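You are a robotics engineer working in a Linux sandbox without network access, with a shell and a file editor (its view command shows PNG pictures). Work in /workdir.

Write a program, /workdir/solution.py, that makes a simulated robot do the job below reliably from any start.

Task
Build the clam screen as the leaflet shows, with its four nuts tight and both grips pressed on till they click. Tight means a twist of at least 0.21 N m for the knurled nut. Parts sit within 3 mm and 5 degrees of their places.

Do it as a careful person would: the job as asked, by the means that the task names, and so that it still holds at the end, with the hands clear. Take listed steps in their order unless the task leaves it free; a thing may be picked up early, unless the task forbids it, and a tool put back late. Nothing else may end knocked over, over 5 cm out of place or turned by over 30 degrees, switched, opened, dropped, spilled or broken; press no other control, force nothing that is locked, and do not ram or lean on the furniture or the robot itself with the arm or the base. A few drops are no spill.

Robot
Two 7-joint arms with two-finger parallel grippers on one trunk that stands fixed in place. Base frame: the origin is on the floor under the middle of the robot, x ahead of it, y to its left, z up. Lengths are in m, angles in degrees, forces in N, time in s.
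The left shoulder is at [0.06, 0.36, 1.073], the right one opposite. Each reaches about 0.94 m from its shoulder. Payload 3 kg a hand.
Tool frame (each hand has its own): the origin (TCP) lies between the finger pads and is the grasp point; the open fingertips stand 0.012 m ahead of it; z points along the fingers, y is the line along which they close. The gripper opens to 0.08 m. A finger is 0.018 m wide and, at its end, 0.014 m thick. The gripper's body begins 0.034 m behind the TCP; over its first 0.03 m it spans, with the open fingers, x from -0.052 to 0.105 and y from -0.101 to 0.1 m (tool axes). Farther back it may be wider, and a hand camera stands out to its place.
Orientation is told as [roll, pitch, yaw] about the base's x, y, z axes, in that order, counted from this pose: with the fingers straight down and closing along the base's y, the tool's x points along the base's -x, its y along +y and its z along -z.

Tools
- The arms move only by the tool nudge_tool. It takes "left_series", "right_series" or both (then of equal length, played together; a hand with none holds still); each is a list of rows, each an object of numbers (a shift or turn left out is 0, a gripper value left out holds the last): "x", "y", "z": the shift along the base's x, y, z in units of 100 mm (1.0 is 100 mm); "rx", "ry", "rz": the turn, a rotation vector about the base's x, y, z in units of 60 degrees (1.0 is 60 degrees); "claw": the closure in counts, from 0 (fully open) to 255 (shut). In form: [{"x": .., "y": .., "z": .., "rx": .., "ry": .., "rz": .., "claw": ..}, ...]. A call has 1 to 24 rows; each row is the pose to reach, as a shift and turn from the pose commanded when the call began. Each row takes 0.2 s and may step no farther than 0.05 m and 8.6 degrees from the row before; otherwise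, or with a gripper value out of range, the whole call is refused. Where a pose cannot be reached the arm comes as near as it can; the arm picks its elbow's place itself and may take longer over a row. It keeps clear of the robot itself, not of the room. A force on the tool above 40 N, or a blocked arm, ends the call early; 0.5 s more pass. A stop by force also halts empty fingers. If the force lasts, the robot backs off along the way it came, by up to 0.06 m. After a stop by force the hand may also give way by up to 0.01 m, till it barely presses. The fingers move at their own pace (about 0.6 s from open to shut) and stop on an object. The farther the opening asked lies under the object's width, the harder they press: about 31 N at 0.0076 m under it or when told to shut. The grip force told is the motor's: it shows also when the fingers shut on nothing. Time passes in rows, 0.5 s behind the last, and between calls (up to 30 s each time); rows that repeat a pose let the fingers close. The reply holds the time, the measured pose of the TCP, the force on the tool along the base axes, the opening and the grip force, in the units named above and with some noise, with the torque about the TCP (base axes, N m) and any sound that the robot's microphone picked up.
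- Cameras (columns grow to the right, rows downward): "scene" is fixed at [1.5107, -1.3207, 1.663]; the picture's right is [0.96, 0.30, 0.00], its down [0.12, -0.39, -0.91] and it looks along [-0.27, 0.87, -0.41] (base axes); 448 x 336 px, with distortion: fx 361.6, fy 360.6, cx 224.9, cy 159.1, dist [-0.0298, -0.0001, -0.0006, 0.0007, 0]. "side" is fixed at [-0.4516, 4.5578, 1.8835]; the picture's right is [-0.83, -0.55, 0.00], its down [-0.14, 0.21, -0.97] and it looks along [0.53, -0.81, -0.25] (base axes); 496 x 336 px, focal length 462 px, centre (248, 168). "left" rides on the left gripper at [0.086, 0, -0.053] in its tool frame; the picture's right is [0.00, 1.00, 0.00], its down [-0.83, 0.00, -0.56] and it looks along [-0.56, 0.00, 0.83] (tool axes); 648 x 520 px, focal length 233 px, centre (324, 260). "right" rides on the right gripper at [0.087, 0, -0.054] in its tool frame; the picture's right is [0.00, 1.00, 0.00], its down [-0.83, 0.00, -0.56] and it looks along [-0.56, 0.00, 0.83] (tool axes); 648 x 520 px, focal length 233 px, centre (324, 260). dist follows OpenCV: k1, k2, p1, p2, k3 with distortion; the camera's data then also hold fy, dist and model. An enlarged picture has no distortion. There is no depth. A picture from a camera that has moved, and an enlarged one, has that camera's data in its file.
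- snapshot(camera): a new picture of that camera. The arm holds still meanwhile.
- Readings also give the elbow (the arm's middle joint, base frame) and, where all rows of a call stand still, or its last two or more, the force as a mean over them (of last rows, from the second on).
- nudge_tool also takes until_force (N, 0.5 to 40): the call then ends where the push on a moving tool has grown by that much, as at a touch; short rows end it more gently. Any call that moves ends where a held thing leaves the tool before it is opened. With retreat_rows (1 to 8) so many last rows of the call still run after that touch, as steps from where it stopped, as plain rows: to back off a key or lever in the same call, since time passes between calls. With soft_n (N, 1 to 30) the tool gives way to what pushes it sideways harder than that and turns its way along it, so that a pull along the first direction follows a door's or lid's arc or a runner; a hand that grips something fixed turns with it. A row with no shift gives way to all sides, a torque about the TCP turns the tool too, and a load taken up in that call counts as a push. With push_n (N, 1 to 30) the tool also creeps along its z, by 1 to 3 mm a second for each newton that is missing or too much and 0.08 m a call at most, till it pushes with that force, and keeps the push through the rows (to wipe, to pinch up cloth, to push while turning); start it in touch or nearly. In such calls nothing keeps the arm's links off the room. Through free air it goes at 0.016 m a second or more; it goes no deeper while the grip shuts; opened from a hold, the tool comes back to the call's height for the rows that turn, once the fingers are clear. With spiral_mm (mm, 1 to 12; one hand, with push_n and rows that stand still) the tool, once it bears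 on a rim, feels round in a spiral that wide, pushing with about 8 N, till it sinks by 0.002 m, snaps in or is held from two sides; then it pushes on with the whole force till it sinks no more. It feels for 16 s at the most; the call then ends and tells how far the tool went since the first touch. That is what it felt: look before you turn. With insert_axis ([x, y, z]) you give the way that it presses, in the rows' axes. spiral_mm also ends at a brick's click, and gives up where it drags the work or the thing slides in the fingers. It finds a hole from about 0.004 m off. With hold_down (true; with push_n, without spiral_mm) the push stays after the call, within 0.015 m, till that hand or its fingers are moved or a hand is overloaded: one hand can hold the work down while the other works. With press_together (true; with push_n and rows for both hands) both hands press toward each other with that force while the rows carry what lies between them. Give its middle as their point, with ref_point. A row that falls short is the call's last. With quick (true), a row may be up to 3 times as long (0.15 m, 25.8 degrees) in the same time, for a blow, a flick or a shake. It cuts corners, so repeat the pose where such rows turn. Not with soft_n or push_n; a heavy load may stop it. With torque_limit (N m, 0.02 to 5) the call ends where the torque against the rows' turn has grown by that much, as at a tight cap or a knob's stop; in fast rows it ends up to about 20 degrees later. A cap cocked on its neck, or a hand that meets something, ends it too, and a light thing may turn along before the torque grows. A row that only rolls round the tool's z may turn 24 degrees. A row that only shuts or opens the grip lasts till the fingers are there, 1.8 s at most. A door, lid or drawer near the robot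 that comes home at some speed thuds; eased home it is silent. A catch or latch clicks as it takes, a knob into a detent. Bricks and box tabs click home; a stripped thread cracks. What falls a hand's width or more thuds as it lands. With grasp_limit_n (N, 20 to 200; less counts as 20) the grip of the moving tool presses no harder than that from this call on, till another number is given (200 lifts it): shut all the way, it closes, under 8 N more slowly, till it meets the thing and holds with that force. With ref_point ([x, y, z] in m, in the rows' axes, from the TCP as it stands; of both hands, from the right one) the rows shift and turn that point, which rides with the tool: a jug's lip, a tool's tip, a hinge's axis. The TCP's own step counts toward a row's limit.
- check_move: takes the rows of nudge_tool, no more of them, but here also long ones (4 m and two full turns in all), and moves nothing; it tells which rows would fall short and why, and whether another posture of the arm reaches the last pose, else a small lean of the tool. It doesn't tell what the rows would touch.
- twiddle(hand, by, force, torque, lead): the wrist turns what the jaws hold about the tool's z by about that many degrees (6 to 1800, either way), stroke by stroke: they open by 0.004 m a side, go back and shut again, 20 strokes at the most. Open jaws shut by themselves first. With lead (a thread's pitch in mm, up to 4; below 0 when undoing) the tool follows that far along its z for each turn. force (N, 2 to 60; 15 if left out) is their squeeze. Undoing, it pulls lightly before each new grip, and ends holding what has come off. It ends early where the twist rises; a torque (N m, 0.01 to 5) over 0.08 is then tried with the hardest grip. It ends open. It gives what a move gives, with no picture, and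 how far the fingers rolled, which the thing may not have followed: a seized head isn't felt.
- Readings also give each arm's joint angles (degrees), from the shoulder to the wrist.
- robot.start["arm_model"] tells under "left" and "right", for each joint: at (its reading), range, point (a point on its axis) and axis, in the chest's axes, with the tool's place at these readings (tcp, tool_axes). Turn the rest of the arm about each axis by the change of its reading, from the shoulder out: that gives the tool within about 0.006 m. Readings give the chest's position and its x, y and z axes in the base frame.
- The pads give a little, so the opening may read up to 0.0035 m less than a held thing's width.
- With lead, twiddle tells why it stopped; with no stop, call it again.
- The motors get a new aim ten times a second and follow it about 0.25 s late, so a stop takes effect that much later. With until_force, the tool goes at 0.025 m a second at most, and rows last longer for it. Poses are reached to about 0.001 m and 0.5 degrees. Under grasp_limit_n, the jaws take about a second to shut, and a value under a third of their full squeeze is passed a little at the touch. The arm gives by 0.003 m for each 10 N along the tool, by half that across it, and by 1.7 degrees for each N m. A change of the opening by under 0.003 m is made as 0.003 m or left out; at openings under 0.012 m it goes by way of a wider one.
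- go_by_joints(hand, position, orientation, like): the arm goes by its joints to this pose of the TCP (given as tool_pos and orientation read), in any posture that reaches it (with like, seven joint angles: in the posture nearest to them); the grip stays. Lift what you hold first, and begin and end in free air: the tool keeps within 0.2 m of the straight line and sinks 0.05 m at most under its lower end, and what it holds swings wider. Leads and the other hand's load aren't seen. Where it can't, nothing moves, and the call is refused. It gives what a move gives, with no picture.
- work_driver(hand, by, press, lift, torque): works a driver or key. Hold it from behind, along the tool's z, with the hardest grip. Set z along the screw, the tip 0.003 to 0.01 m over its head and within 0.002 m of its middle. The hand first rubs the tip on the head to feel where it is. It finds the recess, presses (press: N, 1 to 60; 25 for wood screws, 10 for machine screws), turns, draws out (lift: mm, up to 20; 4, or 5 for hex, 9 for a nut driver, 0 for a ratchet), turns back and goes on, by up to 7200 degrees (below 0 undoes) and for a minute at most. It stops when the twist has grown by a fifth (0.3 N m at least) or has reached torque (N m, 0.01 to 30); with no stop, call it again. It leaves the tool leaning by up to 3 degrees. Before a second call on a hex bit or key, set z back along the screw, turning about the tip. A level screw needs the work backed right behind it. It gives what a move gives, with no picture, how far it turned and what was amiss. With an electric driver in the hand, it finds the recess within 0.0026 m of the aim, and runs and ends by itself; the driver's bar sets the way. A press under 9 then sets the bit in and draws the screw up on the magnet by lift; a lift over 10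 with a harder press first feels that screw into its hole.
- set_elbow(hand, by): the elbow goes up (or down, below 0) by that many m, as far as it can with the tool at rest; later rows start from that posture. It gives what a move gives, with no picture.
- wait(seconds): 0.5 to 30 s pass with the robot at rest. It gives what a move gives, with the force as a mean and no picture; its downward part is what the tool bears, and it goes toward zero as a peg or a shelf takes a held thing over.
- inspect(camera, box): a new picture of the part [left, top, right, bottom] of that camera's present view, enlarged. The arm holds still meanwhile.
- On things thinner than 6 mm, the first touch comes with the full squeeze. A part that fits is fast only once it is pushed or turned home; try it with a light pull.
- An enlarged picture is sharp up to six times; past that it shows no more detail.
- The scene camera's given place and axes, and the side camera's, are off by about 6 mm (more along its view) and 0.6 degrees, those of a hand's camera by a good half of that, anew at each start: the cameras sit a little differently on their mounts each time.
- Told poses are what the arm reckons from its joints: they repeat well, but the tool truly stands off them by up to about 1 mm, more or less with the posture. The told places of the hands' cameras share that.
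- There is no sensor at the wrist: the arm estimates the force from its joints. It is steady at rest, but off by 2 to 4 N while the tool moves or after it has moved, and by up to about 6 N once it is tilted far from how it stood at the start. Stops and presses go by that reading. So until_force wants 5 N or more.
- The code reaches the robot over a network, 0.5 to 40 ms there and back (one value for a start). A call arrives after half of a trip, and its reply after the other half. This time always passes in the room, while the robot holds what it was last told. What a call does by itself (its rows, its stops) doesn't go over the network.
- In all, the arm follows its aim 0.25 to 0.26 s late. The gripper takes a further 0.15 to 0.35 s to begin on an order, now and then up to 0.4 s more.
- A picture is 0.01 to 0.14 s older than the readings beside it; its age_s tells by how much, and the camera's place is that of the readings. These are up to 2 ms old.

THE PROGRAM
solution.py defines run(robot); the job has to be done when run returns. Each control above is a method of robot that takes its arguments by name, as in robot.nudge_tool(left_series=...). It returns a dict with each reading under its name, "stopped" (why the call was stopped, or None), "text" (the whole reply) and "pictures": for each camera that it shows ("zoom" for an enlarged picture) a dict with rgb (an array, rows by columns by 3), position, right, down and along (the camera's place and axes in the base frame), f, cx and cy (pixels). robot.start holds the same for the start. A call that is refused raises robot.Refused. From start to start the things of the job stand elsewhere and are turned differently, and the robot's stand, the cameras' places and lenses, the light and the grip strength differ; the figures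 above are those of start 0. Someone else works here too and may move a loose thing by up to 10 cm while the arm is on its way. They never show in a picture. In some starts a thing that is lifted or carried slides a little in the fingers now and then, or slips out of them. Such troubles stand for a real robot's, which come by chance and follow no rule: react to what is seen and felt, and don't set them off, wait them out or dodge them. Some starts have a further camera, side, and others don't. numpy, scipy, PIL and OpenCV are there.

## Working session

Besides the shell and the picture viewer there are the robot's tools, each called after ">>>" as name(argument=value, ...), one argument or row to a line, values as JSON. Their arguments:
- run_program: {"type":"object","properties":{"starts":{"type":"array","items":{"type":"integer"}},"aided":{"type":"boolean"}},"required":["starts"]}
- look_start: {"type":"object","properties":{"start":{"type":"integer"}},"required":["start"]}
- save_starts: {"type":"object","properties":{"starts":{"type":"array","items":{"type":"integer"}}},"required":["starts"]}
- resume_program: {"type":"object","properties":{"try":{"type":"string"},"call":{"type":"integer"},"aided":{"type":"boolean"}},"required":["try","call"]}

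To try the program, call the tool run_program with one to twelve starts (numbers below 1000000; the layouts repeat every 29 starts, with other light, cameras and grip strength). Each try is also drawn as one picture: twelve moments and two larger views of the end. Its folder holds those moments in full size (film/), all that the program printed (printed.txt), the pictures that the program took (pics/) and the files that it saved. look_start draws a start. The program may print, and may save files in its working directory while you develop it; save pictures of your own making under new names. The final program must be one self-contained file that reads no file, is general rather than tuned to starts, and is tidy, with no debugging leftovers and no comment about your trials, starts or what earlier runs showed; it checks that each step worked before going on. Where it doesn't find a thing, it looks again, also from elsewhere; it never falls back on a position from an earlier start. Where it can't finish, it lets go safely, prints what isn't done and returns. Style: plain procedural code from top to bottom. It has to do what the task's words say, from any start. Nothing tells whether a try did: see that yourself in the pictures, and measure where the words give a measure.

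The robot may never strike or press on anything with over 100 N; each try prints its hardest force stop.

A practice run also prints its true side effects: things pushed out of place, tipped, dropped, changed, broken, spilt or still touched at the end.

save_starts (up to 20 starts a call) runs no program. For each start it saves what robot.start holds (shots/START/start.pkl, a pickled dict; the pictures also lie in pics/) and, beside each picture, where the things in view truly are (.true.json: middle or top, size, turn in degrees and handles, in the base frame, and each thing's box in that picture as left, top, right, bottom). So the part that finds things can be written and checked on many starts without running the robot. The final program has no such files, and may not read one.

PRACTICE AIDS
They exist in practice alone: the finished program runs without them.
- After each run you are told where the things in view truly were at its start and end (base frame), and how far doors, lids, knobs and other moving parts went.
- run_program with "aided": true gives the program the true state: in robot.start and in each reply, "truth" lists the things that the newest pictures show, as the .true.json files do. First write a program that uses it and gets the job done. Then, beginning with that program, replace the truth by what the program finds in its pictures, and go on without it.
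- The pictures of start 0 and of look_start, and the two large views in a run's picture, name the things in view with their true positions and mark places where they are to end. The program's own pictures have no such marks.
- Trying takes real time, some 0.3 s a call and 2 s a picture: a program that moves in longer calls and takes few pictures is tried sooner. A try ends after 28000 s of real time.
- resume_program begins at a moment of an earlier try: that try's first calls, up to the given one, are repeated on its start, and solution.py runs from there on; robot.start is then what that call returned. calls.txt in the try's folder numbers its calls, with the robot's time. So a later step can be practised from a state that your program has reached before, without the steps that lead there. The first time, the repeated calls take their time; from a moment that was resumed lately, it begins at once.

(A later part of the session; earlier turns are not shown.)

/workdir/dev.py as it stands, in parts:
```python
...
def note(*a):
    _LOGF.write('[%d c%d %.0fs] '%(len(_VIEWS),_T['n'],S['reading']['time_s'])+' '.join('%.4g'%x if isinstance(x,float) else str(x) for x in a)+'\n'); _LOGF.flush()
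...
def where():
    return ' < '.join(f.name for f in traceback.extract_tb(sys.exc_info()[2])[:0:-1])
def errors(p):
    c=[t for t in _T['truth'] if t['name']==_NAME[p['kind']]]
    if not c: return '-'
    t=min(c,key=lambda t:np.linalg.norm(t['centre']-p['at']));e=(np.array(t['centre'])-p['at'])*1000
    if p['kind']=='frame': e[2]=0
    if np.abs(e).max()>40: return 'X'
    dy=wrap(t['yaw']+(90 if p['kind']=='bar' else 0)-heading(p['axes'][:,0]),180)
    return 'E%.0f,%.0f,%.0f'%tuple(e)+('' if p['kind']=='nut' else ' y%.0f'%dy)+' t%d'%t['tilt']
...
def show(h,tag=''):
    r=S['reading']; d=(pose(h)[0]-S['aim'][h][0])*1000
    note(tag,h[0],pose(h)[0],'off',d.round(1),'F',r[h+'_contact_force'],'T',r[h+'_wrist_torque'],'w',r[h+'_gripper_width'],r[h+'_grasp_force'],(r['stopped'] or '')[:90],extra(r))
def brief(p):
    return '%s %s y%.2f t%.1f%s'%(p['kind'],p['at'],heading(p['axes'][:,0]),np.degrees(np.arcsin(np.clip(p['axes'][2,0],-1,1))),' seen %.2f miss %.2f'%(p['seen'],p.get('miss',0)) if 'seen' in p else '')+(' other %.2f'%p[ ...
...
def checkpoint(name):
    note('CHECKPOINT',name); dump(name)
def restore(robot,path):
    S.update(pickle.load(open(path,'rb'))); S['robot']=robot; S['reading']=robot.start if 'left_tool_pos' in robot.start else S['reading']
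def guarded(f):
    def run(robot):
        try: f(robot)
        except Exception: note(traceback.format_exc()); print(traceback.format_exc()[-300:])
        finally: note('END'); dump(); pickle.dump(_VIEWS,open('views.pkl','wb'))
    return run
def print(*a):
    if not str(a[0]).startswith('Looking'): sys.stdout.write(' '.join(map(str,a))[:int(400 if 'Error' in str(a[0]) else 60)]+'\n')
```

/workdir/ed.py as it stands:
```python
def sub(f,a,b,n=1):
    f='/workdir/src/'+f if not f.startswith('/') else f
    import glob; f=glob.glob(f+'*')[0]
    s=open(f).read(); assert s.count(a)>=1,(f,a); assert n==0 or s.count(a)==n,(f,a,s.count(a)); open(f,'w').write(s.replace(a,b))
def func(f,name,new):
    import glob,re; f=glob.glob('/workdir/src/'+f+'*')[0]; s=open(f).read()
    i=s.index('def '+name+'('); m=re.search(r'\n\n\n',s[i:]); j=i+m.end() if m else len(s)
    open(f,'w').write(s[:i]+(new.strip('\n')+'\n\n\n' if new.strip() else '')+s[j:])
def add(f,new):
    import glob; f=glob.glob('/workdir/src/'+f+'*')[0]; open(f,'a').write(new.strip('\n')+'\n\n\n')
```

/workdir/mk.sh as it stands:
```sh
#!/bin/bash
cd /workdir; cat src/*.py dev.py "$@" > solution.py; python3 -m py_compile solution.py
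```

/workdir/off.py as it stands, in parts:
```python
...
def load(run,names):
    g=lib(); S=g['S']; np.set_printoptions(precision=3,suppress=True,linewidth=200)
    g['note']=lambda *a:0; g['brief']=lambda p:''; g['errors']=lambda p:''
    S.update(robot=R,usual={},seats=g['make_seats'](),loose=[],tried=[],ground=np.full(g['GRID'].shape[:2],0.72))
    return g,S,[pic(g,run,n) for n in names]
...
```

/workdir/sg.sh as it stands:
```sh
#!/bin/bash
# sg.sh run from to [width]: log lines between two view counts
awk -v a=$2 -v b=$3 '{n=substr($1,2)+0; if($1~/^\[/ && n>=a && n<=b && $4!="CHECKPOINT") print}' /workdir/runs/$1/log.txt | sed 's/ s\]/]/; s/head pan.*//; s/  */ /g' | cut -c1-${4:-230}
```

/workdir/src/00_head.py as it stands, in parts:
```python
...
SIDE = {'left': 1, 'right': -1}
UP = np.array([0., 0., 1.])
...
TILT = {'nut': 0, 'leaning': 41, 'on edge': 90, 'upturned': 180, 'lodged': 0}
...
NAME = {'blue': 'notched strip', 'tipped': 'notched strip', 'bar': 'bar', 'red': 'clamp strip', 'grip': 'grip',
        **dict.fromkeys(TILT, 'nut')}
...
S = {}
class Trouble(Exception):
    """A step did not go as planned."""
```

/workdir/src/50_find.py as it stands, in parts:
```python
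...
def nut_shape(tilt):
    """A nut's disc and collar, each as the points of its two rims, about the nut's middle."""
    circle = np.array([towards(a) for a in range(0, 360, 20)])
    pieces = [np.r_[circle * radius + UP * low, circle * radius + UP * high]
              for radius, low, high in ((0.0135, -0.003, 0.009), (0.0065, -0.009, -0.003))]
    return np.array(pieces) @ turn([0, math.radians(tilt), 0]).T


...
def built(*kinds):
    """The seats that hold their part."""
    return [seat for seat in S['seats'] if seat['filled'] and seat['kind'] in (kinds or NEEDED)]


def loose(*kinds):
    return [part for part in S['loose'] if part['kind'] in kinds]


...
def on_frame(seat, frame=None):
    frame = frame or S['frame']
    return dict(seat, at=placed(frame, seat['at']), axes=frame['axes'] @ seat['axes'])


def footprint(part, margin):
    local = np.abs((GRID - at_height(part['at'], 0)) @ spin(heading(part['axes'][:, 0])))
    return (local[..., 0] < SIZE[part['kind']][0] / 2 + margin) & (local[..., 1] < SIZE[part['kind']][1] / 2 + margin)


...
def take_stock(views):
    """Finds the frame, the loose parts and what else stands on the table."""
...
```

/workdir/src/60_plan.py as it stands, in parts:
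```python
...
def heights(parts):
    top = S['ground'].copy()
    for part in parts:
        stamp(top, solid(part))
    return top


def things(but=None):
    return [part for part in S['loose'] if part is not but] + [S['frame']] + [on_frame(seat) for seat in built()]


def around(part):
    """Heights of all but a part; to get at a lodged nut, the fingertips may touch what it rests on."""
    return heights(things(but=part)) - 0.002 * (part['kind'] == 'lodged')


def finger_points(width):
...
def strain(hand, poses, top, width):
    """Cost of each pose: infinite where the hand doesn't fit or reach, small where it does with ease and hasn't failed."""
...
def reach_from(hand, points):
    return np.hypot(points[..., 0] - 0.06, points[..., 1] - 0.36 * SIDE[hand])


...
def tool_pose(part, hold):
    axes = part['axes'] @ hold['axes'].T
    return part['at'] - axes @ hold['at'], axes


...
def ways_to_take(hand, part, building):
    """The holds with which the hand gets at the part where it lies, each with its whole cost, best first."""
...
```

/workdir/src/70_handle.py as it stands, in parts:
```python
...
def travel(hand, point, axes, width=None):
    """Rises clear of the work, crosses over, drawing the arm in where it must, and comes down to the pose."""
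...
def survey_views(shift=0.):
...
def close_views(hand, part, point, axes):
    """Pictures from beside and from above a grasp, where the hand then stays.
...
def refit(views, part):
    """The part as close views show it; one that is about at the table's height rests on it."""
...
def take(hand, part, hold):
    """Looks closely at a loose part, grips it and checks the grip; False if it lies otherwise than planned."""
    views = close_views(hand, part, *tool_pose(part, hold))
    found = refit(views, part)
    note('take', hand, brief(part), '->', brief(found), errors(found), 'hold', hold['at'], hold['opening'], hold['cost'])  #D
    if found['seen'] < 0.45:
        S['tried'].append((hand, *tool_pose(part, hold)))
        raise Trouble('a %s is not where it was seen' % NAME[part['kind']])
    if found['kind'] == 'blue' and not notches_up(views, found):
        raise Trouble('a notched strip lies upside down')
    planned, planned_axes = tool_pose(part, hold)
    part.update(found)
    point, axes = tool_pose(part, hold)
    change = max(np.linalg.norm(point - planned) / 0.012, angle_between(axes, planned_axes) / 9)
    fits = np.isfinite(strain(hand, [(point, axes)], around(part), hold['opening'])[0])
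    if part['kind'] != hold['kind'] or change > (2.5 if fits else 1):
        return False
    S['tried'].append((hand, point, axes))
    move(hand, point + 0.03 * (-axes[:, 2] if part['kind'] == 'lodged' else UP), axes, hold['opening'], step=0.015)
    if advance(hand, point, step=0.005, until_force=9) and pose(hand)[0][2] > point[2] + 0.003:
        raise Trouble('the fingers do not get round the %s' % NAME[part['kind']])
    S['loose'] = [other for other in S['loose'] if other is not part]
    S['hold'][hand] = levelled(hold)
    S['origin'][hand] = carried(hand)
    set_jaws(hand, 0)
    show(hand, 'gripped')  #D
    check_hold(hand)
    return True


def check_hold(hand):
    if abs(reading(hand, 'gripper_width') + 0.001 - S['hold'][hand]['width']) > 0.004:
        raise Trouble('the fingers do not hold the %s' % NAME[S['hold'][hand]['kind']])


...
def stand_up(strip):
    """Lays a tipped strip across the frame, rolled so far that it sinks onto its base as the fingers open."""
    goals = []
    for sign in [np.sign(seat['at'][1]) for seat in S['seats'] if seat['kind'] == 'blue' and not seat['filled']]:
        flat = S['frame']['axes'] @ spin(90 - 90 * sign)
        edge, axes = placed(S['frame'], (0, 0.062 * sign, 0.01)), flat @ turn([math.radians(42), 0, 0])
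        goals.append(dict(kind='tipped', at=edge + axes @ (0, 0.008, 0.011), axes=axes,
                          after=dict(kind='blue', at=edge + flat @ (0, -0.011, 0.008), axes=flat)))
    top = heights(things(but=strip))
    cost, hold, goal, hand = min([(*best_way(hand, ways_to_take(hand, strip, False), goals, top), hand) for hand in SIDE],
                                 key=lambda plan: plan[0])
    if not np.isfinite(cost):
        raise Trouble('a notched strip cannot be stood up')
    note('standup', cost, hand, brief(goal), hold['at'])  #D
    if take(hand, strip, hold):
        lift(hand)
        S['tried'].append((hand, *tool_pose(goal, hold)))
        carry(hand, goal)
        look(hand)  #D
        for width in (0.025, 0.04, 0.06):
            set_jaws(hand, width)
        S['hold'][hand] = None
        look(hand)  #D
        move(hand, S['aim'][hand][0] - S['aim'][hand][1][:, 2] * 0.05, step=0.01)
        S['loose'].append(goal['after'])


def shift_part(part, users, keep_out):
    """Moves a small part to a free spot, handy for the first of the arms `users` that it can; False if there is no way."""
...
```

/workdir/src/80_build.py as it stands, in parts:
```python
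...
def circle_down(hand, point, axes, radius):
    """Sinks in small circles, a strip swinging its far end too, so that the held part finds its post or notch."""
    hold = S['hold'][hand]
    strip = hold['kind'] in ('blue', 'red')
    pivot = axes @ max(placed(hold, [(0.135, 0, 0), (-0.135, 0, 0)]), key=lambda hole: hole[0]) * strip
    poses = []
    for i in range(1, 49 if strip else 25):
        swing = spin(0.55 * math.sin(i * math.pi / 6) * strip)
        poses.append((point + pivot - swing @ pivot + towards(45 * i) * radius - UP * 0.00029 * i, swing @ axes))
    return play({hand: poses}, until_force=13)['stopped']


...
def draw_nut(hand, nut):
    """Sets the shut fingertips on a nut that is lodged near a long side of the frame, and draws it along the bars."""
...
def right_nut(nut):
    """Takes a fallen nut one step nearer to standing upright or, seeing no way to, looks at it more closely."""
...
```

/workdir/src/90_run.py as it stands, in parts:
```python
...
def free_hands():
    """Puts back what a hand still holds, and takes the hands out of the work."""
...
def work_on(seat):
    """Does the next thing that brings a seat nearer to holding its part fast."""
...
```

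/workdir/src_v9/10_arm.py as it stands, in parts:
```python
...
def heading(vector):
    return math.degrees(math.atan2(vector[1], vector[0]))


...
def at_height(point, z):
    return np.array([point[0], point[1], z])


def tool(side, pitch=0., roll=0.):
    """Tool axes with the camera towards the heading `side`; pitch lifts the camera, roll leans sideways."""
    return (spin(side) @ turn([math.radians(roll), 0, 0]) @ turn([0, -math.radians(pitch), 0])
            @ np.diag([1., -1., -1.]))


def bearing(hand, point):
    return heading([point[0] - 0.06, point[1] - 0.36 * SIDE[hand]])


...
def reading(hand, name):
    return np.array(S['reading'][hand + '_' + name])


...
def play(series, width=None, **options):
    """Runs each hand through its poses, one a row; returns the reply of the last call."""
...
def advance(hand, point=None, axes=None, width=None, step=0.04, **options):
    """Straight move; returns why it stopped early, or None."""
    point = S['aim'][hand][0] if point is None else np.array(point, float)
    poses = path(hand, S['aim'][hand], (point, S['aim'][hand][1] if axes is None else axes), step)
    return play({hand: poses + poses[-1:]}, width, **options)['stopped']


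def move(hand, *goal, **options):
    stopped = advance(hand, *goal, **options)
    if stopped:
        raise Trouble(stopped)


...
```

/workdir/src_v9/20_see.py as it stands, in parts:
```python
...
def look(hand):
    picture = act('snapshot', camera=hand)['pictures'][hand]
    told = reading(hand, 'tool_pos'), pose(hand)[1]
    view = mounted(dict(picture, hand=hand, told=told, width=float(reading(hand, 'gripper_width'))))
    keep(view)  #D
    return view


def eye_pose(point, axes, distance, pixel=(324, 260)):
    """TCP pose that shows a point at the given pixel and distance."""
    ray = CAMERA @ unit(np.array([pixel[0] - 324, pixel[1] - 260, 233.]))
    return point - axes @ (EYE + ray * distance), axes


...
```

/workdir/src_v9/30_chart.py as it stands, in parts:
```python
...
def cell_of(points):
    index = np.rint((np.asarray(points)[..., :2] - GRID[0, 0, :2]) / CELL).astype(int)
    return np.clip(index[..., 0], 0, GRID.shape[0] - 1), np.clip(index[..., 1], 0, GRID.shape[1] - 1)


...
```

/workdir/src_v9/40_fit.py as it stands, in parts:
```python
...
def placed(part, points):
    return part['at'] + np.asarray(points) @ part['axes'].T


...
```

```bash
cd /workdir && python3 - <<'E'
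from ed import *
func('60','things','')
func('60','around','''def around(part):
    """Heights of all but one loose part; to get at a lodged nut, the fingertips may touch what it rests on."""
    others = [other for other in S['loose'] if other is not part] + [S['frame']] + [on_frame(seat) for seat in built()]
    return heights(others) - 0.002 * (part['kind'] == 'lodged')
''')
sub('70','heights(things(but=strip))','around(strip)')
sub('70','heights(things(but=part))','around(part)')
sub('80','heights(things(but=part))','around(part)')
E
cat > e11.py <<'E'
import glob
def top_view(tag):
    try:
        h='left' if S['frame']['at'][1]>0 else 'right'
        travel(h,*eye_pose(at_height(S['frame']['at'],0.75),tool(0,35),0.24),0.08); v=look(h); note('TOP',tag)
    except Trouble as t: note('TROUBLE top',t)
def on(): return [p for p in loose(*TILT) if footprint(S['frame'],0.005)[cell_of(p['at'])]]
def recover():
    for k in range(5):
        try:
            free_hands(); take_stock(survey_views((0,-0.03,-0.055,0.03)[k%4]))
            note('LOOSE',[brief(p) for p in loose(*TILT)]); checkpoint('again%d'%k); moved=0
            for nut in on():
                for i in range(6):
                    if not any(p is nut for p in S['loose']): moved+=1; note('MOVED'); break
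                    right_nut(nut)
                else: note('STUCK',brief(nut),errors(nut))
            if not moved: break
        except (Trouble,S['robot'].Refused) as t:
            note('TROUBLE',t,where())
    free_hands(); top_view('end')
    print('done',len(loose(*TILT)),len(on()))
def _exp(robot):
    fs=glob.glob('/workdir/runs/039*/dropped.pkl')+glob.glob('/workdir/runs/039_start651/red.pkl')
    f=min(fs,key=lambda f:abs(pickle.load(open(f,'rb'))['reading']['time_s']-robot.start['time_s']))
    st=robot.start; restore(robot,f); note('RESTORED',f)
    if 'arm_model' not in st: st.update({k:v for k,v in pickle.load(open('/workdir/shots/0/start.pkl','rb')).items() if k in('arm_model',)})
    if 'red.pkl' in f:
        S['seats'][10]['fast']=False
        for _ in range(4):
            if S['seats'][10]['fast']: break
            work_on(S['seats'][10])
        top_view('end')
    else: recover()
run=guarded(_exp)
E
./mk.sh e11.py; grep -n "restore(" e*.py | head -5
```

```text
e11.py:26:    st=robot.start; restore(robot,f); note('RESTORED',f)
e4.py:3:    restore(robot,'/workdir/runs/015_start2/snug.pkl')
```

>>> resume_program(
  try="039_start651",
  call=384,
  aided=true,
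)

```text
start 651: the program ran to its end; ended at 751 s after 33 calls; force stops 0; side effects: none; picture: runs/040_start651/film.png
truly, at the start (base frame, m): screen frame middle [0.785, 0.006, 0.749], turned -86.0 degrees; notched strip middle [0.779, 0.227, 0.74], turned -5.0 degrees; clamp strip middle [0.784, 0.281, 0.736], turned -5.0 degrees; notched strip middle [0.788, 0.335, 0.74], turned -5.0 degrees; clamp strip middle [0.774, 0.422, 0.731], turned 168.0 degrees; screen bar middle [0.592, -0.3, 0.738], turned -15.0 degrees; screen bar middle [0.633, -0.311, 0.738], turned -15.0 degrees; screen bar middle [0.675, -0.322, 0.738], turned -15.0 degrees; screen bar middle [0.716, -0.334, 0.738], turned -15.0 degrees; screen bar middle [0.758, -0.345, 0.738], turned -15.0 degrees; screen bar middle [0.799, -0.356, 0.738], turned -15.0 degrees; screen bar middle [0.842, -0.368, 0.738], turned 165.0 degrees; hand grip middle [0.569, -0.016, 0.732], turned -174.0 degrees; hand grip middle [0.633, -0.147, 0.732], turned -121.0 degrees; knurled nut middle [0.643, -0.002, 0.729], turned 130.0 degrees; knurled nut middle [0.569, -0.071, 0.729], turned 52.0 degrees
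truly, at the end (base frame, m): screen frame middle [0.665, 0.01, 0.749], turned -86.0 degrees; notched strip middle [0.58, 0.004, 0.748], turned 94.0 degrees; clamp strip middle [0.75, 0.017, 0.76], turned -86.0 degrees; notched strip middle [0.751, 0.016, 0.748], turned -86.0 degrees; clamp strip middle [0.58, 0.004, 0.76], turned -86.0 degrees; screen bar middle [0.666, 0.01, 0.752], turned -86.0 degrees; screen bar middle [0.673, -0.089, 0.752], turned -86.0 degrees; screen bar middle [0.67, -0.056, 0.752], turned -86.0 degrees; screen bar middle [0.668, -0.023, 0.752], turned 94.0 degrees; screen bar middle [0.664, 0.043, 0.752], turned -86.0 degrees; screen bar middle [0.661, 0.076, 0.752], turned -86.0 degrees; screen bar middle [0.659, 0.109, 0.752], turned -86.0 degrees; hand grip middle [0.711, -0.544, 0.732], turned 65.0 degrees; knurled nut middle [0.675, -0.474, 0.729], turned 176.0 degrees; knurled nut middle [0.581, 0.227, 0.729], turned 172.0 degrees; knurled nut middle [0.615, -0.454, 0.729], turned 31.0 degrees
```

```bash
cd /workdir && ./sg.sh 040_start651 0 113 220
```

```text
[0 c0 701s] RESTORED /workdir/runs/039_start651/red.pkl
[2 c4 707s] flat 2 red [0.5808 0.0051 0.7709] y94.89 t-4.5 seen 0.99 miss 0.41 [22.1 -1.3]
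[2 c4 707s] plan -18.1 left red [0.5808 0.0051 0.7709] y94.89 t-4.5 seen 0.99 miss 0.41 red [0.58 0.0045 0.7605] y94.55 t-0.0 [-5. -0. 0.]
[5 c10 715s] take left red [0.5808 0.0051 0.7709] y94.89 t-4.5 seen 0.99 miss 0.41 -> red [0.5814 0.0051 0.772 ] y94.99 t-4.9 seen 0.96 miss 0.69 E-0,-0,0 y0 t5 hold [-0.05 0. 0.009] 0.036 1.902
[5 c13 720s] gripped l [0.5771 0.0555 0.7768] off [0.1 0. 0.2] F [-0.1, -0.1, 0.2] T [0.0, -0.03, -0.14] w 0.0216 26.2 
[6 c16 724s] held red [0.6217 0.0482 0.8191] y94.63 t-0.0 seen 1.00 miss 0.05 shift [-0.09 -0.16 0.18] [0. 0.18 0.17]
[6 c16 724s] carried red E0,-0,1 y-1 t0 w 0.0216 26.4
[7 c18 726s] held red [0.5798 0.0047 0.7994] y94.69 t0.1 seen 1.00 miss 0.03 shift [0.01 0.14 0.49] [-0. 0.13 -0.06]
[7 c18 726s] carried red E-1,-1,2 y-1 t0 w 0.0216 26.4
[7 c18 726s] frame frame [0.6644 0.0112 0.73 ] y94.29 t-0.0 seen 0.89 miss 0.82 E1,-1,0 y-0 t0
[7 c20 728s] entry l [0.5757 0.0549 0.7941] off [-0.1 0.1 0.2] F [-0.4, -1.1, 0.5] T [0.03, 0.02, -0.01] w 0.0216 25.6 
[7 c23 739s] felt 9.7 [ 0.2 -1.2 0.9] False
[7 c24 741s] down -0.5 [0.8 0.1 1.2] False
[8 c27 744s] seated red 1 1.00 1.3
[10 c31 749s] flat 2 red [0.5799 0.0044 0.7588] y94.45 t0.4 seen 0.95 miss 0.53 [-2.6 -0.7]
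[11 c33 751s] TOP end
[11 c33 751s] END
```

>>> resume_program(
  try="039_start639",
  call=409,
  aided=true,
)

```text
start 639: the program ran to its end; ended at 1530 s after 359 calls; force stops 0; side effects: none; picture: runs/041_start639/film.png
truly, at the start (base frame, m): screen frame middle [0.854, -0.04, 0.749], turned -83.0 degrees; notched strip middle [0.806, 0.174, 0.74], turned -1.0 degrees; clamp strip middle [0.807, 0.228, 0.736], turned -1.0 degrees; notched strip middle [0.808, 0.282, 0.74], turned -1.0 degrees; clamp strip middle [0.835, 0.38, 0.732], turned -20.0 degrees; screen bar middle [0.632, -0.388, 0.738], turned 3.0 degrees; screen bar middle [0.675, -0.385, 0.738], turned 3.0 degrees; screen bar middle [0.718, -0.383, 0.738], turned 3.0 degrees; screen bar middle [0.761, -0.38, 0.738], turned 3.0 degrees; screen bar middle [0.804, -0.378, 0.738], turned 3.0 degrees; screen bar middle [0.846, -0.375, 0.738], turned 3.0 degrees; screen bar middle [0.891, -0.373, 0.738], turned -177.0 degrees; hand grip middle [0.607, 0.135, 0.732], turned -70.0 degrees; hand grip middle [0.686, -0.182, 0.732], turned 87.0 degrees; knurled nut middle [0.696, -0.053, 0.729], turned -97.0 degrees; knurled nut middle [0.623, -0.204, 0.729], turned -129.0 degrees
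truly, at the end (base frame, m): screen frame middle [0.67, -0.001, 0.749], turned -91.0 degrees; notched strip middle [0.584, 0.001, 0.748], turned 89.0 degrees; clamp strip middle [0.584, 0.001, 0.76], turned 89.0 degrees; notched strip middle [0.755, -0.002, 0.748], turned -91.0 degrees; clamp strip middle [0.754, -0.004, 0.76], turned -91.0 degrees; screen bar middle [0.669, -0.034, 0.752], turned -91.0 degrees; screen bar middle [0.668, -0.099, 0.752], turned -91.0 degrees; screen bar middle [0.669, -0.067, 0.752], turned 89.0 degrees; screen bar middle [0.67, -0.001, 0.752], turned 89.0 degrees; screen bar middle [0.67, 0.033, 0.752], turned -91.0 degrees; screen bar middle [0.67, 0.065, 0.752], turned 89.0 degrees; screen bar middle [0.671, 0.098, 0.752], turned -91.0 degrees; hand grip middle [0.758, 0.492, 0.732], turned 91.0 degrees; hand grip middle [0.72, -0.579, 0.732], turned 62.0 degrees; knurled nut middle [0.649, -0.231, 0.729], turned -134.0 degrees; knurled nut middle [0.749, 0.228, 0.729], turned 61.0 degrees
done 4 1
```

>>> resume_program(
  try="039_start651",
  call=438,
  aided=true,
)

```text
start 651: the program ran to its end; ended at 1286 s after 207 calls; force stops 0; side effects: none; picture: runs/042_start651/film.png
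truly, at the start (base frame, m): screen frame middle [0.785, 0.006, 0.749], turned -86.0 degrees; notched strip middle [0.779, 0.227, 0.74], turned -5.0 degrees; clamp strip middle [0.784, 0.281, 0.736], turned -5.0 degrees; notched strip middle [0.788, 0.335, 0.74], turned -5.0 degrees; clamp strip middle [0.774, 0.422, 0.731], turned 168.0 degrees; screen bar middle [0.592, -0.3, 0.738], turned -15.0 degrees; screen bar middle [0.633, -0.311, 0.738], turned -15.0 degrees; screen bar middle [0.675, -0.322, 0.738], turned -15.0 degrees; screen bar middle [0.716, -0.334, 0.738], turned -15.0 degrees; screen bar middle [0.758, -0.345, 0.738], turned -15.0 degrees; screen bar middle [0.799, -0.356, 0.738], turned -15.0 degrees; screen bar middle [0.842, -0.368, 0.738], turned 165.0 degrees; hand grip middle [0.569, -0.016, 0.732], turned -174.0 degrees; hand grip middle [0.633, -0.147, 0.732], turned -121.0 degrees; knurled nut middle [0.643, -0.002, 0.729], turned 130.0 degrees; knurled nut middle [0.569, -0.071, 0.729], turned 52.0 degrees
truly, at the end (base frame, m): screen frame middle [0.665, 0.01, 0.749], turned -86.0 degrees; notched strip middle [0.58, 0.003, 0.748], turned 94.0 degrees; clamp strip middle [0.75, 0.017, 0.76], turned -86.0 degrees; notched strip middle [0.751, 0.016, 0.748], turned -86.0 degrees; clamp strip middle [0.58, 0.004, 0.76], turned -86.0 degrees; screen bar middle [0.666, 0.01, 0.752], turned -86.0 degrees; screen bar middle [0.673, -0.09, 0.752], turned -86.0 degrees; screen bar middle [0.67, -0.057, 0.752], turned -86.0 degrees; screen bar middle [0.668, -0.023, 0.752], turned 94.0 degrees; screen bar middle [0.664, 0.043, 0.752], turned -86.0 degrees; screen bar middle [0.661, 0.075, 0.752], turned -86.0 degrees; screen bar middle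 [0.659, 0.108, 0.752], turned -86.0 degrees; hand grip middle [0.711, -0.544, 0.732], turned 65.0 degrees; knurled nut middle [0.696, -0.334, 0.729], turned 10.0 degrees; knurled nut middle [0.716, -0.214, 0.729], turned 136.0 degrees; knurled nut middle [0.615, 0.122, 0.751], turned 177.0 degrees
done 4 1
```

```bash
cd /workdir; for r in 041_start639 042_start651; do echo == $r; ./sg.sh $r 0 999 190 | grep -v " lie \| stock \|seated\|CHECK" | cut -d' ' -f1,4- | sed 's/ y-*[0-9.]* t-*[0-9.]*//g; s/ miss 0.00//g; s/ off \[[^]]*\]//; s/ T \[[^]]*\]//' | head -60; done
```

```text
== 041_start639
[0 RESTORED /workdir/runs/039_start639/dropped.pkl
[4 LOOSE ['lodged [ 0.608 -0.0135 0.7591] seen 0.83', 'lodged [ 0.6972 -0.1233 0.752 ] seen 0.83', 'lodged [0.6329 0.0138 0.7561] y
[7 closer lodged [ 0.608 -0.0155 0.76 ] seen 0.89 E25,28,-1
[7 draw [0. 1.8 0. 0. 0. 1.8 0. 0. ]
[7 pressed r [ 0.606 -0.0147 0.7904] F [0.3, 0.9, 0.1] w 0 20.6 stopped in row 13 (right hand): the force on the tool changed by as much as was a
[7 drawn r [ 0.6409 -0.0154 0.7904] F [-0.1, 1.3, 0.1] w 0 20.3 
[10 closer lodged [ 0.609 -0.015 0.76 ] seen 0.89 E24,28,0
[10 draw [0. 1.8 0. 0. 0. 1.8 0. 0. ]
[10 pressed r [ 0.6059 -0.0145 0.7904] F [0.1, 1.7, 0.4] w 0 20.9 stopped in row 12 (right hand): the force on the tool changed by as much as w
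[10 drawn r [ 0.641 -0.0158 0.7904] F [0.6, 1.3, 0.3] w 0 20.5 
[13 closer lodged [ 0.61 -0.0154 0.76 ] seen 0.89 E23,28,0
[13 draw [0. 1.8 0. 0. 0. 1.8 0. 0. ]
[13 pressed r [ 0.6074 -0.0151 0.7899] F [0.6, 0.6, 1.1] w 0 20.1 stopped in row 12 (right hand): the force on the tool changed by as much as wa
[13 drawn r [ 0.6413 -0.0168 0.7903] F [-0.1, 1.0, 0.4] w 0 20.1 
[16 closer lodged [ 0.613 -0.0189 0.763 ] seen 0.88 E20,32,-3
[16 draw [0. 1.8 0. 0. 0. 1.8 0. 0. ]
[16 pressed r [ 0.606 -0.0158 0.7897] F [1.1, 1.7, 0.9] w 0 20.1 stopped in row 12 (right hand): the force on the tool changed by as much as wa
[16 drawn r [ 0.6408 -0.017 0.7898] F [0.4, 1.2, 0.0] w 0 19.9 
[19 closer lodged [ 0.611 -0.0154 0.76 ] seen 0.88 E22,28,0
[19 draw [0. 1.8 0. 0. 0. 1.8 0. 0. ]
[19 pressed r [ 0.6081 -0.0153 0.7897] F [1.3, 0.4, 0.2] w 0 20.9 stopped in row 12 (right hand): the force on the tool changed by as much as w
[19 drawn r [ 0.6429 -0.0166 0.7892] F [-0.3, 0.1, -0.5] w 0 20 
[22 closer lodged [ 0.611 -0.0158 0.76 ] seen 0.88 E22,29,0
[22 draw [0. 1.8 0. 0. 0. 1.8 0. 0. ]
[22 pressed r [ 0.6078 -0.0159 0.7897] F [1.3, 1.4, 0.7] w 0 20.5 stopped in row 13 (right hand): the force on the tool changed by as much as w
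[22 drawn r [ 0.6426 -0.017 0.7891] F [-0.1, 0.9, 0.5] w 0 20.6 
[22 STUCK lodged [ 0.631 -0.0163 0.76 ] seen 0.88 E2,29,0
[22 shift right 17.49 lodged [ 0.648 -0.23 0.729] lodged
[25 take right lodged [ 0.6972 -0.1233 0.752 ] seen 0.83 -> lodged [ 0.6972 -0.1233 0.749 ] seen 0.87 E1,0,-1 hold [0.0048 0.
[25 shift right 11.23 lodged [ 0.648 -0.23 0.729] lodged
[28 take right lodged [ 0.6972 -0.1233 0.749 ] seen 0.87 -> lodged [ 0.6982 -0.1223 0.746 ] seen 0.92 E-0,-1,2 hold [0.0008 0. 
[28 gripped r [ 0.6981 -0.1219 0.7538] F [0.1, 0.9, 2.2] w 0.0275 26.1 
[28 set r [ 0.6485 -0.2315 0.7372] F [1.8, 1.3, -0.5] w 0.0275 26 
[28 MOVED
[28 shift left 12.8 lodged [0.748 0.226 0.729] lodged
[31 take left lodged [0.6329 0.0138 0.7561] seen 0.76 -> lodged [0.6329 0.0138 0.7591] seen 0.90 E0,-1,1 hold [-0.0015 0. 0.011
[31 gripped l [0.6326 0.0191 0.7697] F [0.8, 0.0, 1.0] w 0.0272 25.5 
[31 set l [0.7487 0.2304 0.7403] F [1.2, -0.4, 1.9] w 0.0269 26.3 
[31 MOVED
[34 closer lodged [ 0.6155 -0.1149 0.747 ] seen 0.86 X
[34 draw [0. 0.8 0. 0. 0. 0.8 0. 0. ]
[34 pressed r [ 0.6138 -0.1162 0.7799] F [0.8, 0.3, 2.0] w 0 19.8 stopped in row 11 (right hand): the force on the tool changed by as much as w
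[34 drawn r [ 0.6479 -0.1166 0.7799] F [1.0, 0.7, 0.4] w 0 20.6 
[34 shift right 11.23 lodged [ 0.714 -0.232 0.729] lodged
[37 take right lodged [ 0.6355 -0.1154 0.747 ] seen 0.86 -> lodged [ 0.6175 -0.1154 0.749 ] seen 0.84 X hold [-0.0066 0. 0.0065] 0.04
[40 closer lodged [ 0.6165 -0.1154 0.75 ] seen 0.86 X
[40 draw [0. 0.8 0. 0. 0. 0.8 0. 0. ]
[40 pressed r [ 0.6161 -0.1184 0.7797] F [0.9, 0.1, 1.7] w 0 18.3 stopped in row 13 (right hand): the force on the tool changed by as much as 
[40 drawn r [ 0.6511 -0.1196 0.7797] F [0.7, 1.0, 1.8] w 0 19 
[40 shift right 15.84 lodged [ 0.714 -0.232 0.729] lodged
[43 take right lodged [ 0.6365 -0.1158 0.75 ] seen 0.86 -> lodged [ 0.6175 -0.1158 0.7485] seen 0.71 X hold [0.0021 0. 0.0151] 0.042
[46 closer lodged [ 0.6175 -0.1158 0.752 ] seen 0.82 X
[46 draw [0. 0.8 0. 0. 0. 0.8 0. 0. ]
[46 pressed r [ 0.618 -0.119 0.7795] F [1.5, 1.5, 1.7] w 0 20 stopped in row 13 (right hand): the force on the tool changed by as much as was
[46 drawn r [ 0.6529 -0.1194 0.7794] F [0.0, 2.2, 1.9] w 0 20.4 
[46 shift right 13.34 lodged [ 0.714 -0.232 0.729] lodged
[49 take right lodged [ 0.6375 -0.1163 0.752 ] seen 0.82 -> lodged [ 0.6195 -0.1153 0.7455] seen 0.71 X hold [0.0021 0. 0.0111] 0.04
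[49 STUCK lodged [ 0.6195 -0.1153 0.7455] seen 0.71 X
[53 LOOSE ['nut [ 0.6487 -0.2315 0.729 ] seen 0.87', 'nut [0.7481 0.2273 0.729 ] seen 0.82', 'lodged [ 0.6097 -0.0145 0.7591]
[56 closer lodged [ 0.6137 -0.0185 0.763 ] seen 0.87 X
== 042_start651
[0 RESTORED /workdir/runs/039_start651/dropped.pkl
[4 LOOSE ['lodged [ 0.7085 -0.0396 0.7561] seen 0.79', 'lodged [ 0.6412 -0.0713 0.7561] seen 0.77', 'lodged [ 0.6148 -0.0401 0.7561] y-0.0
[7 closer lodged [ 0.7075 -0.0396 0.757 ] seen 0.90 E1,1,2
[7 shift right 18.37 lodged [ 0.718 -0.214 0.729] lodged
[10 take right lodged [ 0.7075 -0.0396 0.757 ] seen 0.90 -> lodged [ 0.7085 -0.0396 0.757 ] seen 0.88 E-0,1,2 hold [-0.0032 0. 0.0
[10 gripped r [ 0.7064 -0.0351 0.7724] F [0.9, -1.3, -1.2] w 0.0272 25.7 
[10 set r [ 0.7138 -0.2203 0.7438] F [0.6, 0.4, -1.6] w 0.0272 25.5 
[10 MOVED
[10 shift right 14.96 lodged [ 0.63 -0.31 0.729] lodged
[13 take right lodged [ 0.6412 -0.0713 0.7561] seen 0.77 -> lodged [ 0.6412 -0.0713 0.7591] seen 0.90 E-26,30,-0 hold [0.0032 0. 0
[13 gripped r [ 0.6407 -0.0751 0.771 ] F [-0.8, -2.2, -1.1] w 0.0274 26.1 
[13 set r [ 0.6338 -0.3052 0.74 ] F [1.0, -1.3, -0.1] w 0.0274 25.9 
[13 MOVED
[16 closer lodged [ 0.6138 -0.0441 0.76 ] seen 0.87 E1,3,-1
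[16 draw [0. 1. 0. 0. 0. 1. 0. 0.]
[16 pressed r [ 0.6128 -0.0434 0.7868] F [-0.8, -1.4, 1.7] w 0 19.2 stopped in row 12 (right hand): the force on the tool changed by as much a
[16 drawn r [ 0.6476 -0.0411 0.787 ] F [0.4, -1.1, -1.1] w 0 19.3 
[16 shift right 15.11 lodged [ 0.696 -0.33 0.729] lodged
[19 take right lodged [ 0.6338 -0.0427 0.76 ] seen 0.87 -> lodged [ 0.6218 -0.0397 0.7591] seen 0.87 E-1,-1,2 hold [0.004 0. 
[22 closer lodged [ 0.6208 -0.0417 0.76 ] seen 0.87 E0,1,1
[22 shift right 17.24 lodged [ 0.696 -0.33 0.729] lodged
[25 take right lodged [ 0.6208 -0.0417 0.76 ] seen 0.87 -> lodged [ 0.6228 -0.0437 0.7621] seen 0.81 E-2,3,-1 hold [-0.0061 
[25 gripped r [ 0.6274 -0.047 0.7783] F [-0.4, -1.7, 1.4] w 0.0263 26.5 
[25 set r [ 0.6966 -0.3337 0.7499] F [0.7, -3.3, 0.1] w 0.0263 25.8 stopped in row 10 (right hand): the force on the tool changed by as much a
[25 MOVED
[25 settle left [-0.3 -1.1 1.5] 0.1144
[28 closer lodged [0.6092 0.1203 0.747 ] seen 0.84 X
[28 draw [0. 0. 0. 0.9 0. 0. 0. 0.9]
[28 pressed l [0.6126 0.1238 0.778 ] F [-0.3, -0.7, 1.3] w 0 18.2 stopped in row 12 (left hand): the force on the tool changed by as much as w
[28 drawn l [0.6473 0.1264 0.7778] F [0.1, -1.9, 1.1] w 0 18.5 
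[28 shift left 13.24 lodged [0.608 0.238 0.729] lodged
[31 take left lodged [0.6291 0.1217 0.747 ] seen 0.84 -> lodged [0.6111 0.1207 0.747 ] seen 0.86 X hold [-0.0069 0. 0.0098] 0.042 4.99
[34 closer lodged [0.6101 0.1207 0.747 ] seen 0.84 X
[34 draw [0. 0. 0. 0.9 0. 0. 0. 0.9]
[34 pressed l [0.6134 0.1237 0.7784] F [0.2, -1.3, 0.7] w 0 20.1 stopped in row 12 (left hand): the force on the tool changed by as much as w
[34 drawn l [0.6485 0.1262 0.7784] F [0.1, -1.3, 0.0] w 0 20.1 
[34 shift left 13.24 lodged [0.608 0.238 0.729] lodged
[37 take left lodged [0.6301 0.122 0.747 ] seen 0.84 -> lodged [0.6151 0.121 0.749 ] seen 0.81 X hold [-0.0069 0. 0.0098] 0.042 4.994
[40 closer lodged [0.6141 0.121 0.75 ] seen 0.79 X
[40 draw [0. 0. 0. 0.9 0. 0. 0. 0.9]
[40 pressed l [0.6179 0.1242 0.7788] F [-0.2, -0.7, 1.3] w 0 21.1 stopped in row 13 (left hand): the force on the tool changed by as much as
[40 drawn l [0.6531 0.1265 0.7786] F [-0.3, -1.0, 0.7] w 0 20.3 
[40 shift left 11.75 lodged [0.608 0.238 0.729] lodged
[43 take left lodged [0.634 0.1224 0.75 ] seen 0.79 -> lodged [0.615 0.1204 0.747 ] seen 0.82 X hold [-0.0069 0. 0.0058] 0.042 3.507
[43 STUCK lodged [0.615 0.1204 0.747 ] seen 0.82 X
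[47 LOOSE ['nut [ 0.6303 -0.3096 0.729 ] seen 0.83', 'nut [ 0.6964 -0.3327 0.729 ] seen 0.78', 'nut [ 0.717 -0.213 0.729] s
[50 closer lodged [0.6138 0.1213 0.75 ] seen 0.83 E0,1,1
[50 draw [0. 0. 0. 0.9 0. 0. 0. 0.9]
[50 pressed l [0.6191 0.1272 0.7786] F [0.9, -0.2, 1.1] w 0 19.6 stopped in row 12 (left hand): the force on the tool changed by as much as w
[50 drawn l [0.6538 0.129 0.7784] F [-0.7, -2.4, 0.7] w 0 19.3 
[50 shift left 16.16 lodged [0.606 0.236 0.729] lodged
[53 take left lodged [0.6337 0.1227 0.75 ] seen 0.83 -> lodged [0.6147 0.1217 0.7485] seen 0.76 E-1,0,3 hold [0.0021 0. 0.015
[56 closer lodged [0.6147 0.1217 0.75 ] seen 0.82 E-1,0,1
[56 draw [0. 0. 0. 0.9 0. 0. 0. 0.9]
[56 pressed l [0.6201 0.1267 0.7784] F [1.0, -0.7, 1.3] w 0 20.5 stopped in row 13 (left hand): the force on the tool changed by as much as w
[56 drawn l [0.6551 0.1289 0.7781] F [0.2, -0.3, 1.1] w 0 20.4 
[56 shift left 16.16 lodged [0.606 0.236 0.729] lodged
[59 take left lodged [0.6347 0.1232 0.75 ] seen 0.82 -> lodged [0.6157 0.1212 0.7485] seen 0.76 E-1,1,3 hold [0.0021 0. 0.015
[62 closer lodged [0.6147 0.1212 0.747 ] seen 0.85 E0,1,4
[62 draw [0. 0. 0. 0.9 0. 0. 0. 0.9]
```

```bash
cd /workdir && python3 - <<'E'
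from ed import *
func('80','draw_nut','''def draw_nut(hand, nut):
    """Sets the shut fingertips on a lodged nut and draws it away from the frame's long side; False if they cannot get at it."""
    crown = max(placed(nut, nut_shape(0).reshape(-1, 3)), key=lambda point: point[2])
    way = S['frame']['axes'][:, 1] * np.sign((S['frame']['at'] - nut['at']) @ S['frame']['axes'][:, 1])
    poses = [(crown + way * ahead + UP * 0.012, tool(heading(way) + side))
             for ahead in (-0.005, 0, 0.005) for side in range(0, 360, 90)]
    costs = strain(hand, poses, around(nut) + 0.004, 0)
    note('draw', costs.round(1))  #D
    if not np.isfinite(costs.min()):
        return False
    point, axes = poses[costs.argmin()]
    travel(hand, point + UP * 0.03, axes, 0)
    advance(hand, point - UP * 0.003, step=0.003, until_force=5)
    touch = S['aim'][hand][0]
    play({hand: [(touch + way * 0.003 * max(i, 0), axes) for i in range(-4, 12)]}, push_n=6)
    show(hand, 'drawn')  #D
    move(hand, S['aim'][hand][0] + UP * 0.04, step=0.02)
    return True
''')
func('80','right_nut','''def right_nut(nut):
    """Takes a fallen nut one step nearer to standing upright or, seeing no way to, looks closer and draws it clear."""
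    hands = sorted(SIDE, key=lambda hand: reach_from(hand, nut['at']))
    if shift_part(nut, hands, footprint(S['frame'], 0.03)):
        return
    axes = tool(bearing(hands[0], nut['at']) + 30 * SIDE[hands[0]], 25)
    for _ in range(3):
        nut.update(refit(close_views(hands[0], nut, nut['at'], axes), nut))
        note('closer', brief(nut), errors(nut))  #D
        if nut['kind'] != 'lodged' or any(ways_to_take(hand, nut, False) for hand in hands) or not draw_nut(hands[0], nut):
            break
''')
E
sed -i 's/for i in range(6):/for i in range(4):/; s/for k in range(5):/for k in range(3):/' e11.py; ./mk.sh e11.py
cat > sl.sh <<'E'
#!/bin/bash
./sg.sh $1 0 999 ${2:-150} | grep -v " lie \| stock \|seated\|CHECK\|RESTORED\| shift \| set \| settle\| draw \[" | cut -d' ' -f1,4- | sed 's/ y-*[0-9.]* t-*[0-9.]*//g; s/ miss 0.00//g; s/ off \[[^]]*\]//; s/ T \[[^]]*\]//; s/ hold.*//; s/lodged/L/g; s/\(0\.[0-9][0-9][0-9]\)[0-9]/\1/g'
E
chmod +x sl.sh
```

```text
(no output)
```

>>> resume_program(
  try="039_start639",
  call=409,
  aided=true,
)

```text
start 639: the program ran to its end; ended at 1175 s after 218 calls; force stops 0; side effects: none; picture: runs/043_start639/film.png
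truly, at the start (base frame, m): screen frame middle [0.854, -0.04, 0.749], turned -83.0 degrees; notched strip middle [0.806, 0.174, 0.74], turned -1.0 degrees; clamp strip middle [0.807, 0.228, 0.736], turned -1.0 degrees; notched strip middle [0.808, 0.282, 0.74], turned -1.0 degrees; clamp strip middle [0.835, 0.38, 0.732], turned -20.0 degrees; screen bar middle [0.632, -0.388, 0.738], turned 3.0 degrees; screen bar middle [0.675, -0.385, 0.738], turned 3.0 degrees; screen bar middle [0.718, -0.383, 0.738], turned 3.0 degrees; screen bar middle [0.761, -0.38, 0.738], turned 3.0 degrees; screen bar middle [0.804, -0.378, 0.738], turned 3.0 degrees; screen bar middle [0.846, -0.375, 0.738], turned 3.0 degrees; screen bar middle [0.891, -0.373, 0.738], turned -177.0 degrees; hand grip middle [0.607, 0.135, 0.732], turned -70.0 degrees; hand grip middle [0.686, -0.182, 0.732], turned 87.0 degrees; knurled nut middle [0.696, -0.053, 0.729], turned -97.0 degrees; knurled nut middle [0.623, -0.204, 0.729], turned -129.0 degrees
truly, at the end (base frame, m): screen frame middle [0.67, -0.001, 0.749], turned -91.0 degrees; notched strip middle [0.585, 0.001, 0.748], turned 89.0 degrees; clamp strip middle [0.584, 0.0, 0.76], turned 89.0 degrees; notched strip middle [0.755, -0.002, 0.748], turned -91.0 degrees; clamp strip middle [0.755, -0.004, 0.76], turned -91.0 degrees; screen bar middle [0.67, -0.034, 0.752], turned -91.0 degrees; screen bar middle [0.668, -0.099, 0.752], turned -91.0 degrees; screen bar middle [0.669, -0.067, 0.752], turned 89.0 degrees; screen bar middle [0.669, 0.0, 0.752], turned 89.0 degrees; screen bar middle [0.67, 0.033, 0.752], turned -91.0 degrees; screen bar middle [0.67, 0.065, 0.752], turned 89.0 degrees; screen bar middle [0.671,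 0.098, 0.752], turned -91.0 degrees; hand grip middle [0.758, 0.492, 0.732], turned 91.0 degrees; hand grip middle [0.72, -0.579, 0.732], turned 62.0 degrees; knurled nut middle [0.695, -0.11, 0.734], turned -173.0 degrees; knurled nut middle [0.756, 0.214, 0.729], turned -112.0 degrees
done 3 1
```

```bash
cd /workdir; ./sl.sh 043_start639
```

```text
[4 LOOSE ['L [ 0.607 -0.014 0.759] seen 0.82', 'L [ 0.699 -0.122 0.752 ] seen 0.80 miss
[7 closer L [ 0.607 -0.015 0.76 ] seen 0.90 E25,28,-1
[7 drawn r [ 0.634 -0.015 0.790] F [2.0, -0.1, 4.0] w 0 19.5 
[10 closer L [0.632 0.013 0.754] seen 0.78 E0,-1,6
[13 closer L [0.632 0.016 0.763 ] seen 0.89 E0,-4,-3
[16 take left L [0.632 0.016 0.763 ] seen 0.89 -> L [0.632 0.017 0.763 ] seen 0.89 miss 
[16 gripped l [0.634 0.016 0.774 ] F [0.1, -0.5, 0.5] w 0.027 26.1 
[16 MOVED
[19 take right L [ 0.699 -0.122 0.752 ] seen 0.80 -> L [ 0.699 -0.122 0.746 ] seen 0.84 m
[22 closer L [ 0.698 -0.120 0.752 ] seen 0.92 E-0,-3,-4
[25 take right L [ 0.698 -0.120 0.752 ] seen 0.92 -> L [ 0.698 -0.121 0.752 ] seen 0.90
[28 closer L [ 0.698 -0.122 0.749 ] seen 0.90 E-0,-1,-1
[28 STUCK L [ 0.698 -0.122 0.749 ] seen 0.90 E-0,-1,-1
[31 take right L [0.632 0.013 0.756] seen 0.75 -> L [ 0.620 -0.015 0.762] seen 0.83 mis
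[34 take right L [ 0.620 -0.015 0.762] seen 0.83 -> L [ 0.619 -0.015 0.762] seen 0
[34 gripped r [ 0.625 -0.016 0.774] F [-0.4, 1.9, 10.2] w 0.023 25.5 
[34 TROUBLE the fingers do not
[38 LOOSE ['L [ 0.628 -0.016 0.76 ] seen 0.81', 'nut [0.756 0.213 0.729 ] seen 0.80', 'l
[41 closer L [ 0.629 -0.016 0.76 ] seen 0.88 X
[44 take right L [ 0.629 -0.016 0.76 ] seen 0.88 -> L [ 0.630 -0.015 0.758 ] seen 0.87 miss 0
[44 gripped r [ 0.630 -0.018 0.768] F [2.6, 0.4, 1.8] w 0.026 25.6 
[44 MOVED
[47 closer L [ 0.615 -0.114 0.749 ] seen 0.85 X
[47 drawn r [ 0.647 -0.116 0.776] F [0.5, 0.7, 1.4] w 0 20.1 
[50 closer L [ 0.626 -0.114 0.750] seen 0.82 X
[53 take right L [ 0.626 -0.114 0.750] seen 0.82 -> L [ 0.627 -0.115 0.750] seen 0.85 
[53 gripped r [ 0.627 -0.120 0.769] F [0.1, 2.6, 1.4] w 0.017 25.7 
[53 TROUBLE the fingers do not
[57 LOOSE ['on edge [ 0.642 -0.238 0.733] seen 0.82', 'upturned [0.758 0.216 0.729 ] seen 0.80 miss
[60 closer L [ 0.626 -0.119 0.752 ] seen 0.80 X
[60 drawn r [ 0.649 -0.114 0.779] F [0.2, 1.1, 5.6] w 0 20.1 
[63 closer L [ 0.648 -0.106 0.733] seen 0.71 X
[66 closer L [ 0.648 -0.106 0.733] seen 0.64 X
[69 closer L [ 0.648 -0.106 0.733] seen 0.64 X
[72 closer L [ 0.648 -0.106 0.733] seen 0.64 X
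[72 STUCK L [ 0.648 -0.106 0.733] seen 0.64 X
[73 TOP end
[73 END
```

```bash
cd /workdir && python3 - <<'E'
from ed import *
sub('70',"""    part.update(found)
    point, axes = tool_pose(part, hold)
""","""    part.update(found)
    lodged = part['kind'] == hold['kind'] == 'lodged'
    for hold in ways_to_take(hand, part, False)[:1] if lodged else ():
        planned, planned_axes = tool_pose(part, hold)
    point, axes = tool_pose(part, hold)
""".replace("""    for hold in ways_to_take(hand, part, False)[:1] if lodged else ():
        planned, planned_axes = tool_pose(part, hold)
""","""    fresh = ways_to_take(hand, part, False) if lodged else []
    if fresh:
        hold = fresh[0]
        planned, planned_axes = tool_pose(part, hold)
"""))
sub('70',"(-axes[:, 2] if part['kind'] == 'lodged' else UP)","(-axes[:, 2] if lodged else UP)")
sub('70',"""    if abs(reading(hand, 'gripper_width') + 0.001 - S['hold'][hand]['width']) > 0.004:
        raise Trouble('the fingers do not hold the %s' % NAME[S['hold'][hand]['kind']])
""","""    hold = S['hold'][hand]
    width, leeway = (0.021, 0.012) if hold['kind'] == 'lodged' else (hold['width'], 0.004)
    if abs(reading(hand, 'gripper_width') + 0.001 - width) > leeway:
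        raise Trouble('the fingers do not hold the %s' % NAME[hold['kind']])
""")
E
./mk.sh e11.py; sed -n '/^def take(/,/^def lift/p' src/70_handle.py
```

```text
def take(hand, part, hold):
    """Looks closely at a loose part, grips it and checks the grip; False if it lies otherwise than planned."""
    views = close_views(hand, part, *tool_pose(part, hold))
    found = refit(views, part)
    note('take', hand, brief(part), '->', brief(found), errors(found), 'hold', hold['at'], hold['opening'], hold['cost'])  #D
    if found['seen'] < 0.45:
        S['tried'].append((hand, *tool_pose(part, hold)))
        raise Trouble('a %s is not where it was seen' % NAME[part['kind']])
    if found['kind'] == 'blue' and not notches_up(views, found):
        raise Trouble('a notched strip lies upside down')
    planned, planned_axes = tool_pose(part, hold)
    part.update(found)
    lodged = part['kind'] == hold['kind'] == 'lodged'
    fresh = ways_to_take(hand, part, False) if lodged else []
    if fresh:
        hold = fresh[0]
        planned, planned_axes = tool_pose(part, hold)
    point, axes = tool_pose(part, hold)
    change = max(np.linalg.norm(point - planned) / 0.012, angle_between(axes, planned_axes) / 9)
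    fits = np.isfinite(strain(hand, [(point, axes)], around(part), hold['opening'])[0])
    if part['kind'] != hold['kind'] or change > (2.5 if fits else 1):
        return False
    S['tried'].append((hand, point, axes))
    move(hand, point + 0.03 * (-axes[:, 2] if lodged else UP), axes, hold['opening'], step=0.015)
    if advance(hand, point, step=0.005, until_force=9) and pose(hand)[0][2] > point[2] + 0.003:
        raise Trouble('the fingers do not get round the %s' % NAME[part['kind']])
    S['loose'] = [other for other in S['loose'] if other is not part]
    S['hold'][hand] = levelled(hold)
    S['origin'][hand] = carried(hand)
    set_jaws(hand, 0)
    show(hand, 'gripped')  #D
    check_hold(hand)
    return True


def check_hold(hand):
    hold = S['hold'][hand]
    width, leeway = (0.021, 0.012) if hold['kind'] == 'lodged' else (hold['width'], 0.004)
    if abs(reading(hand, 'gripper_width') + 0.001 - width) > leeway:
        raise Trouble('the fingers do not hold the %s' % NAME[hold['kind']])


def lift(hand):
```

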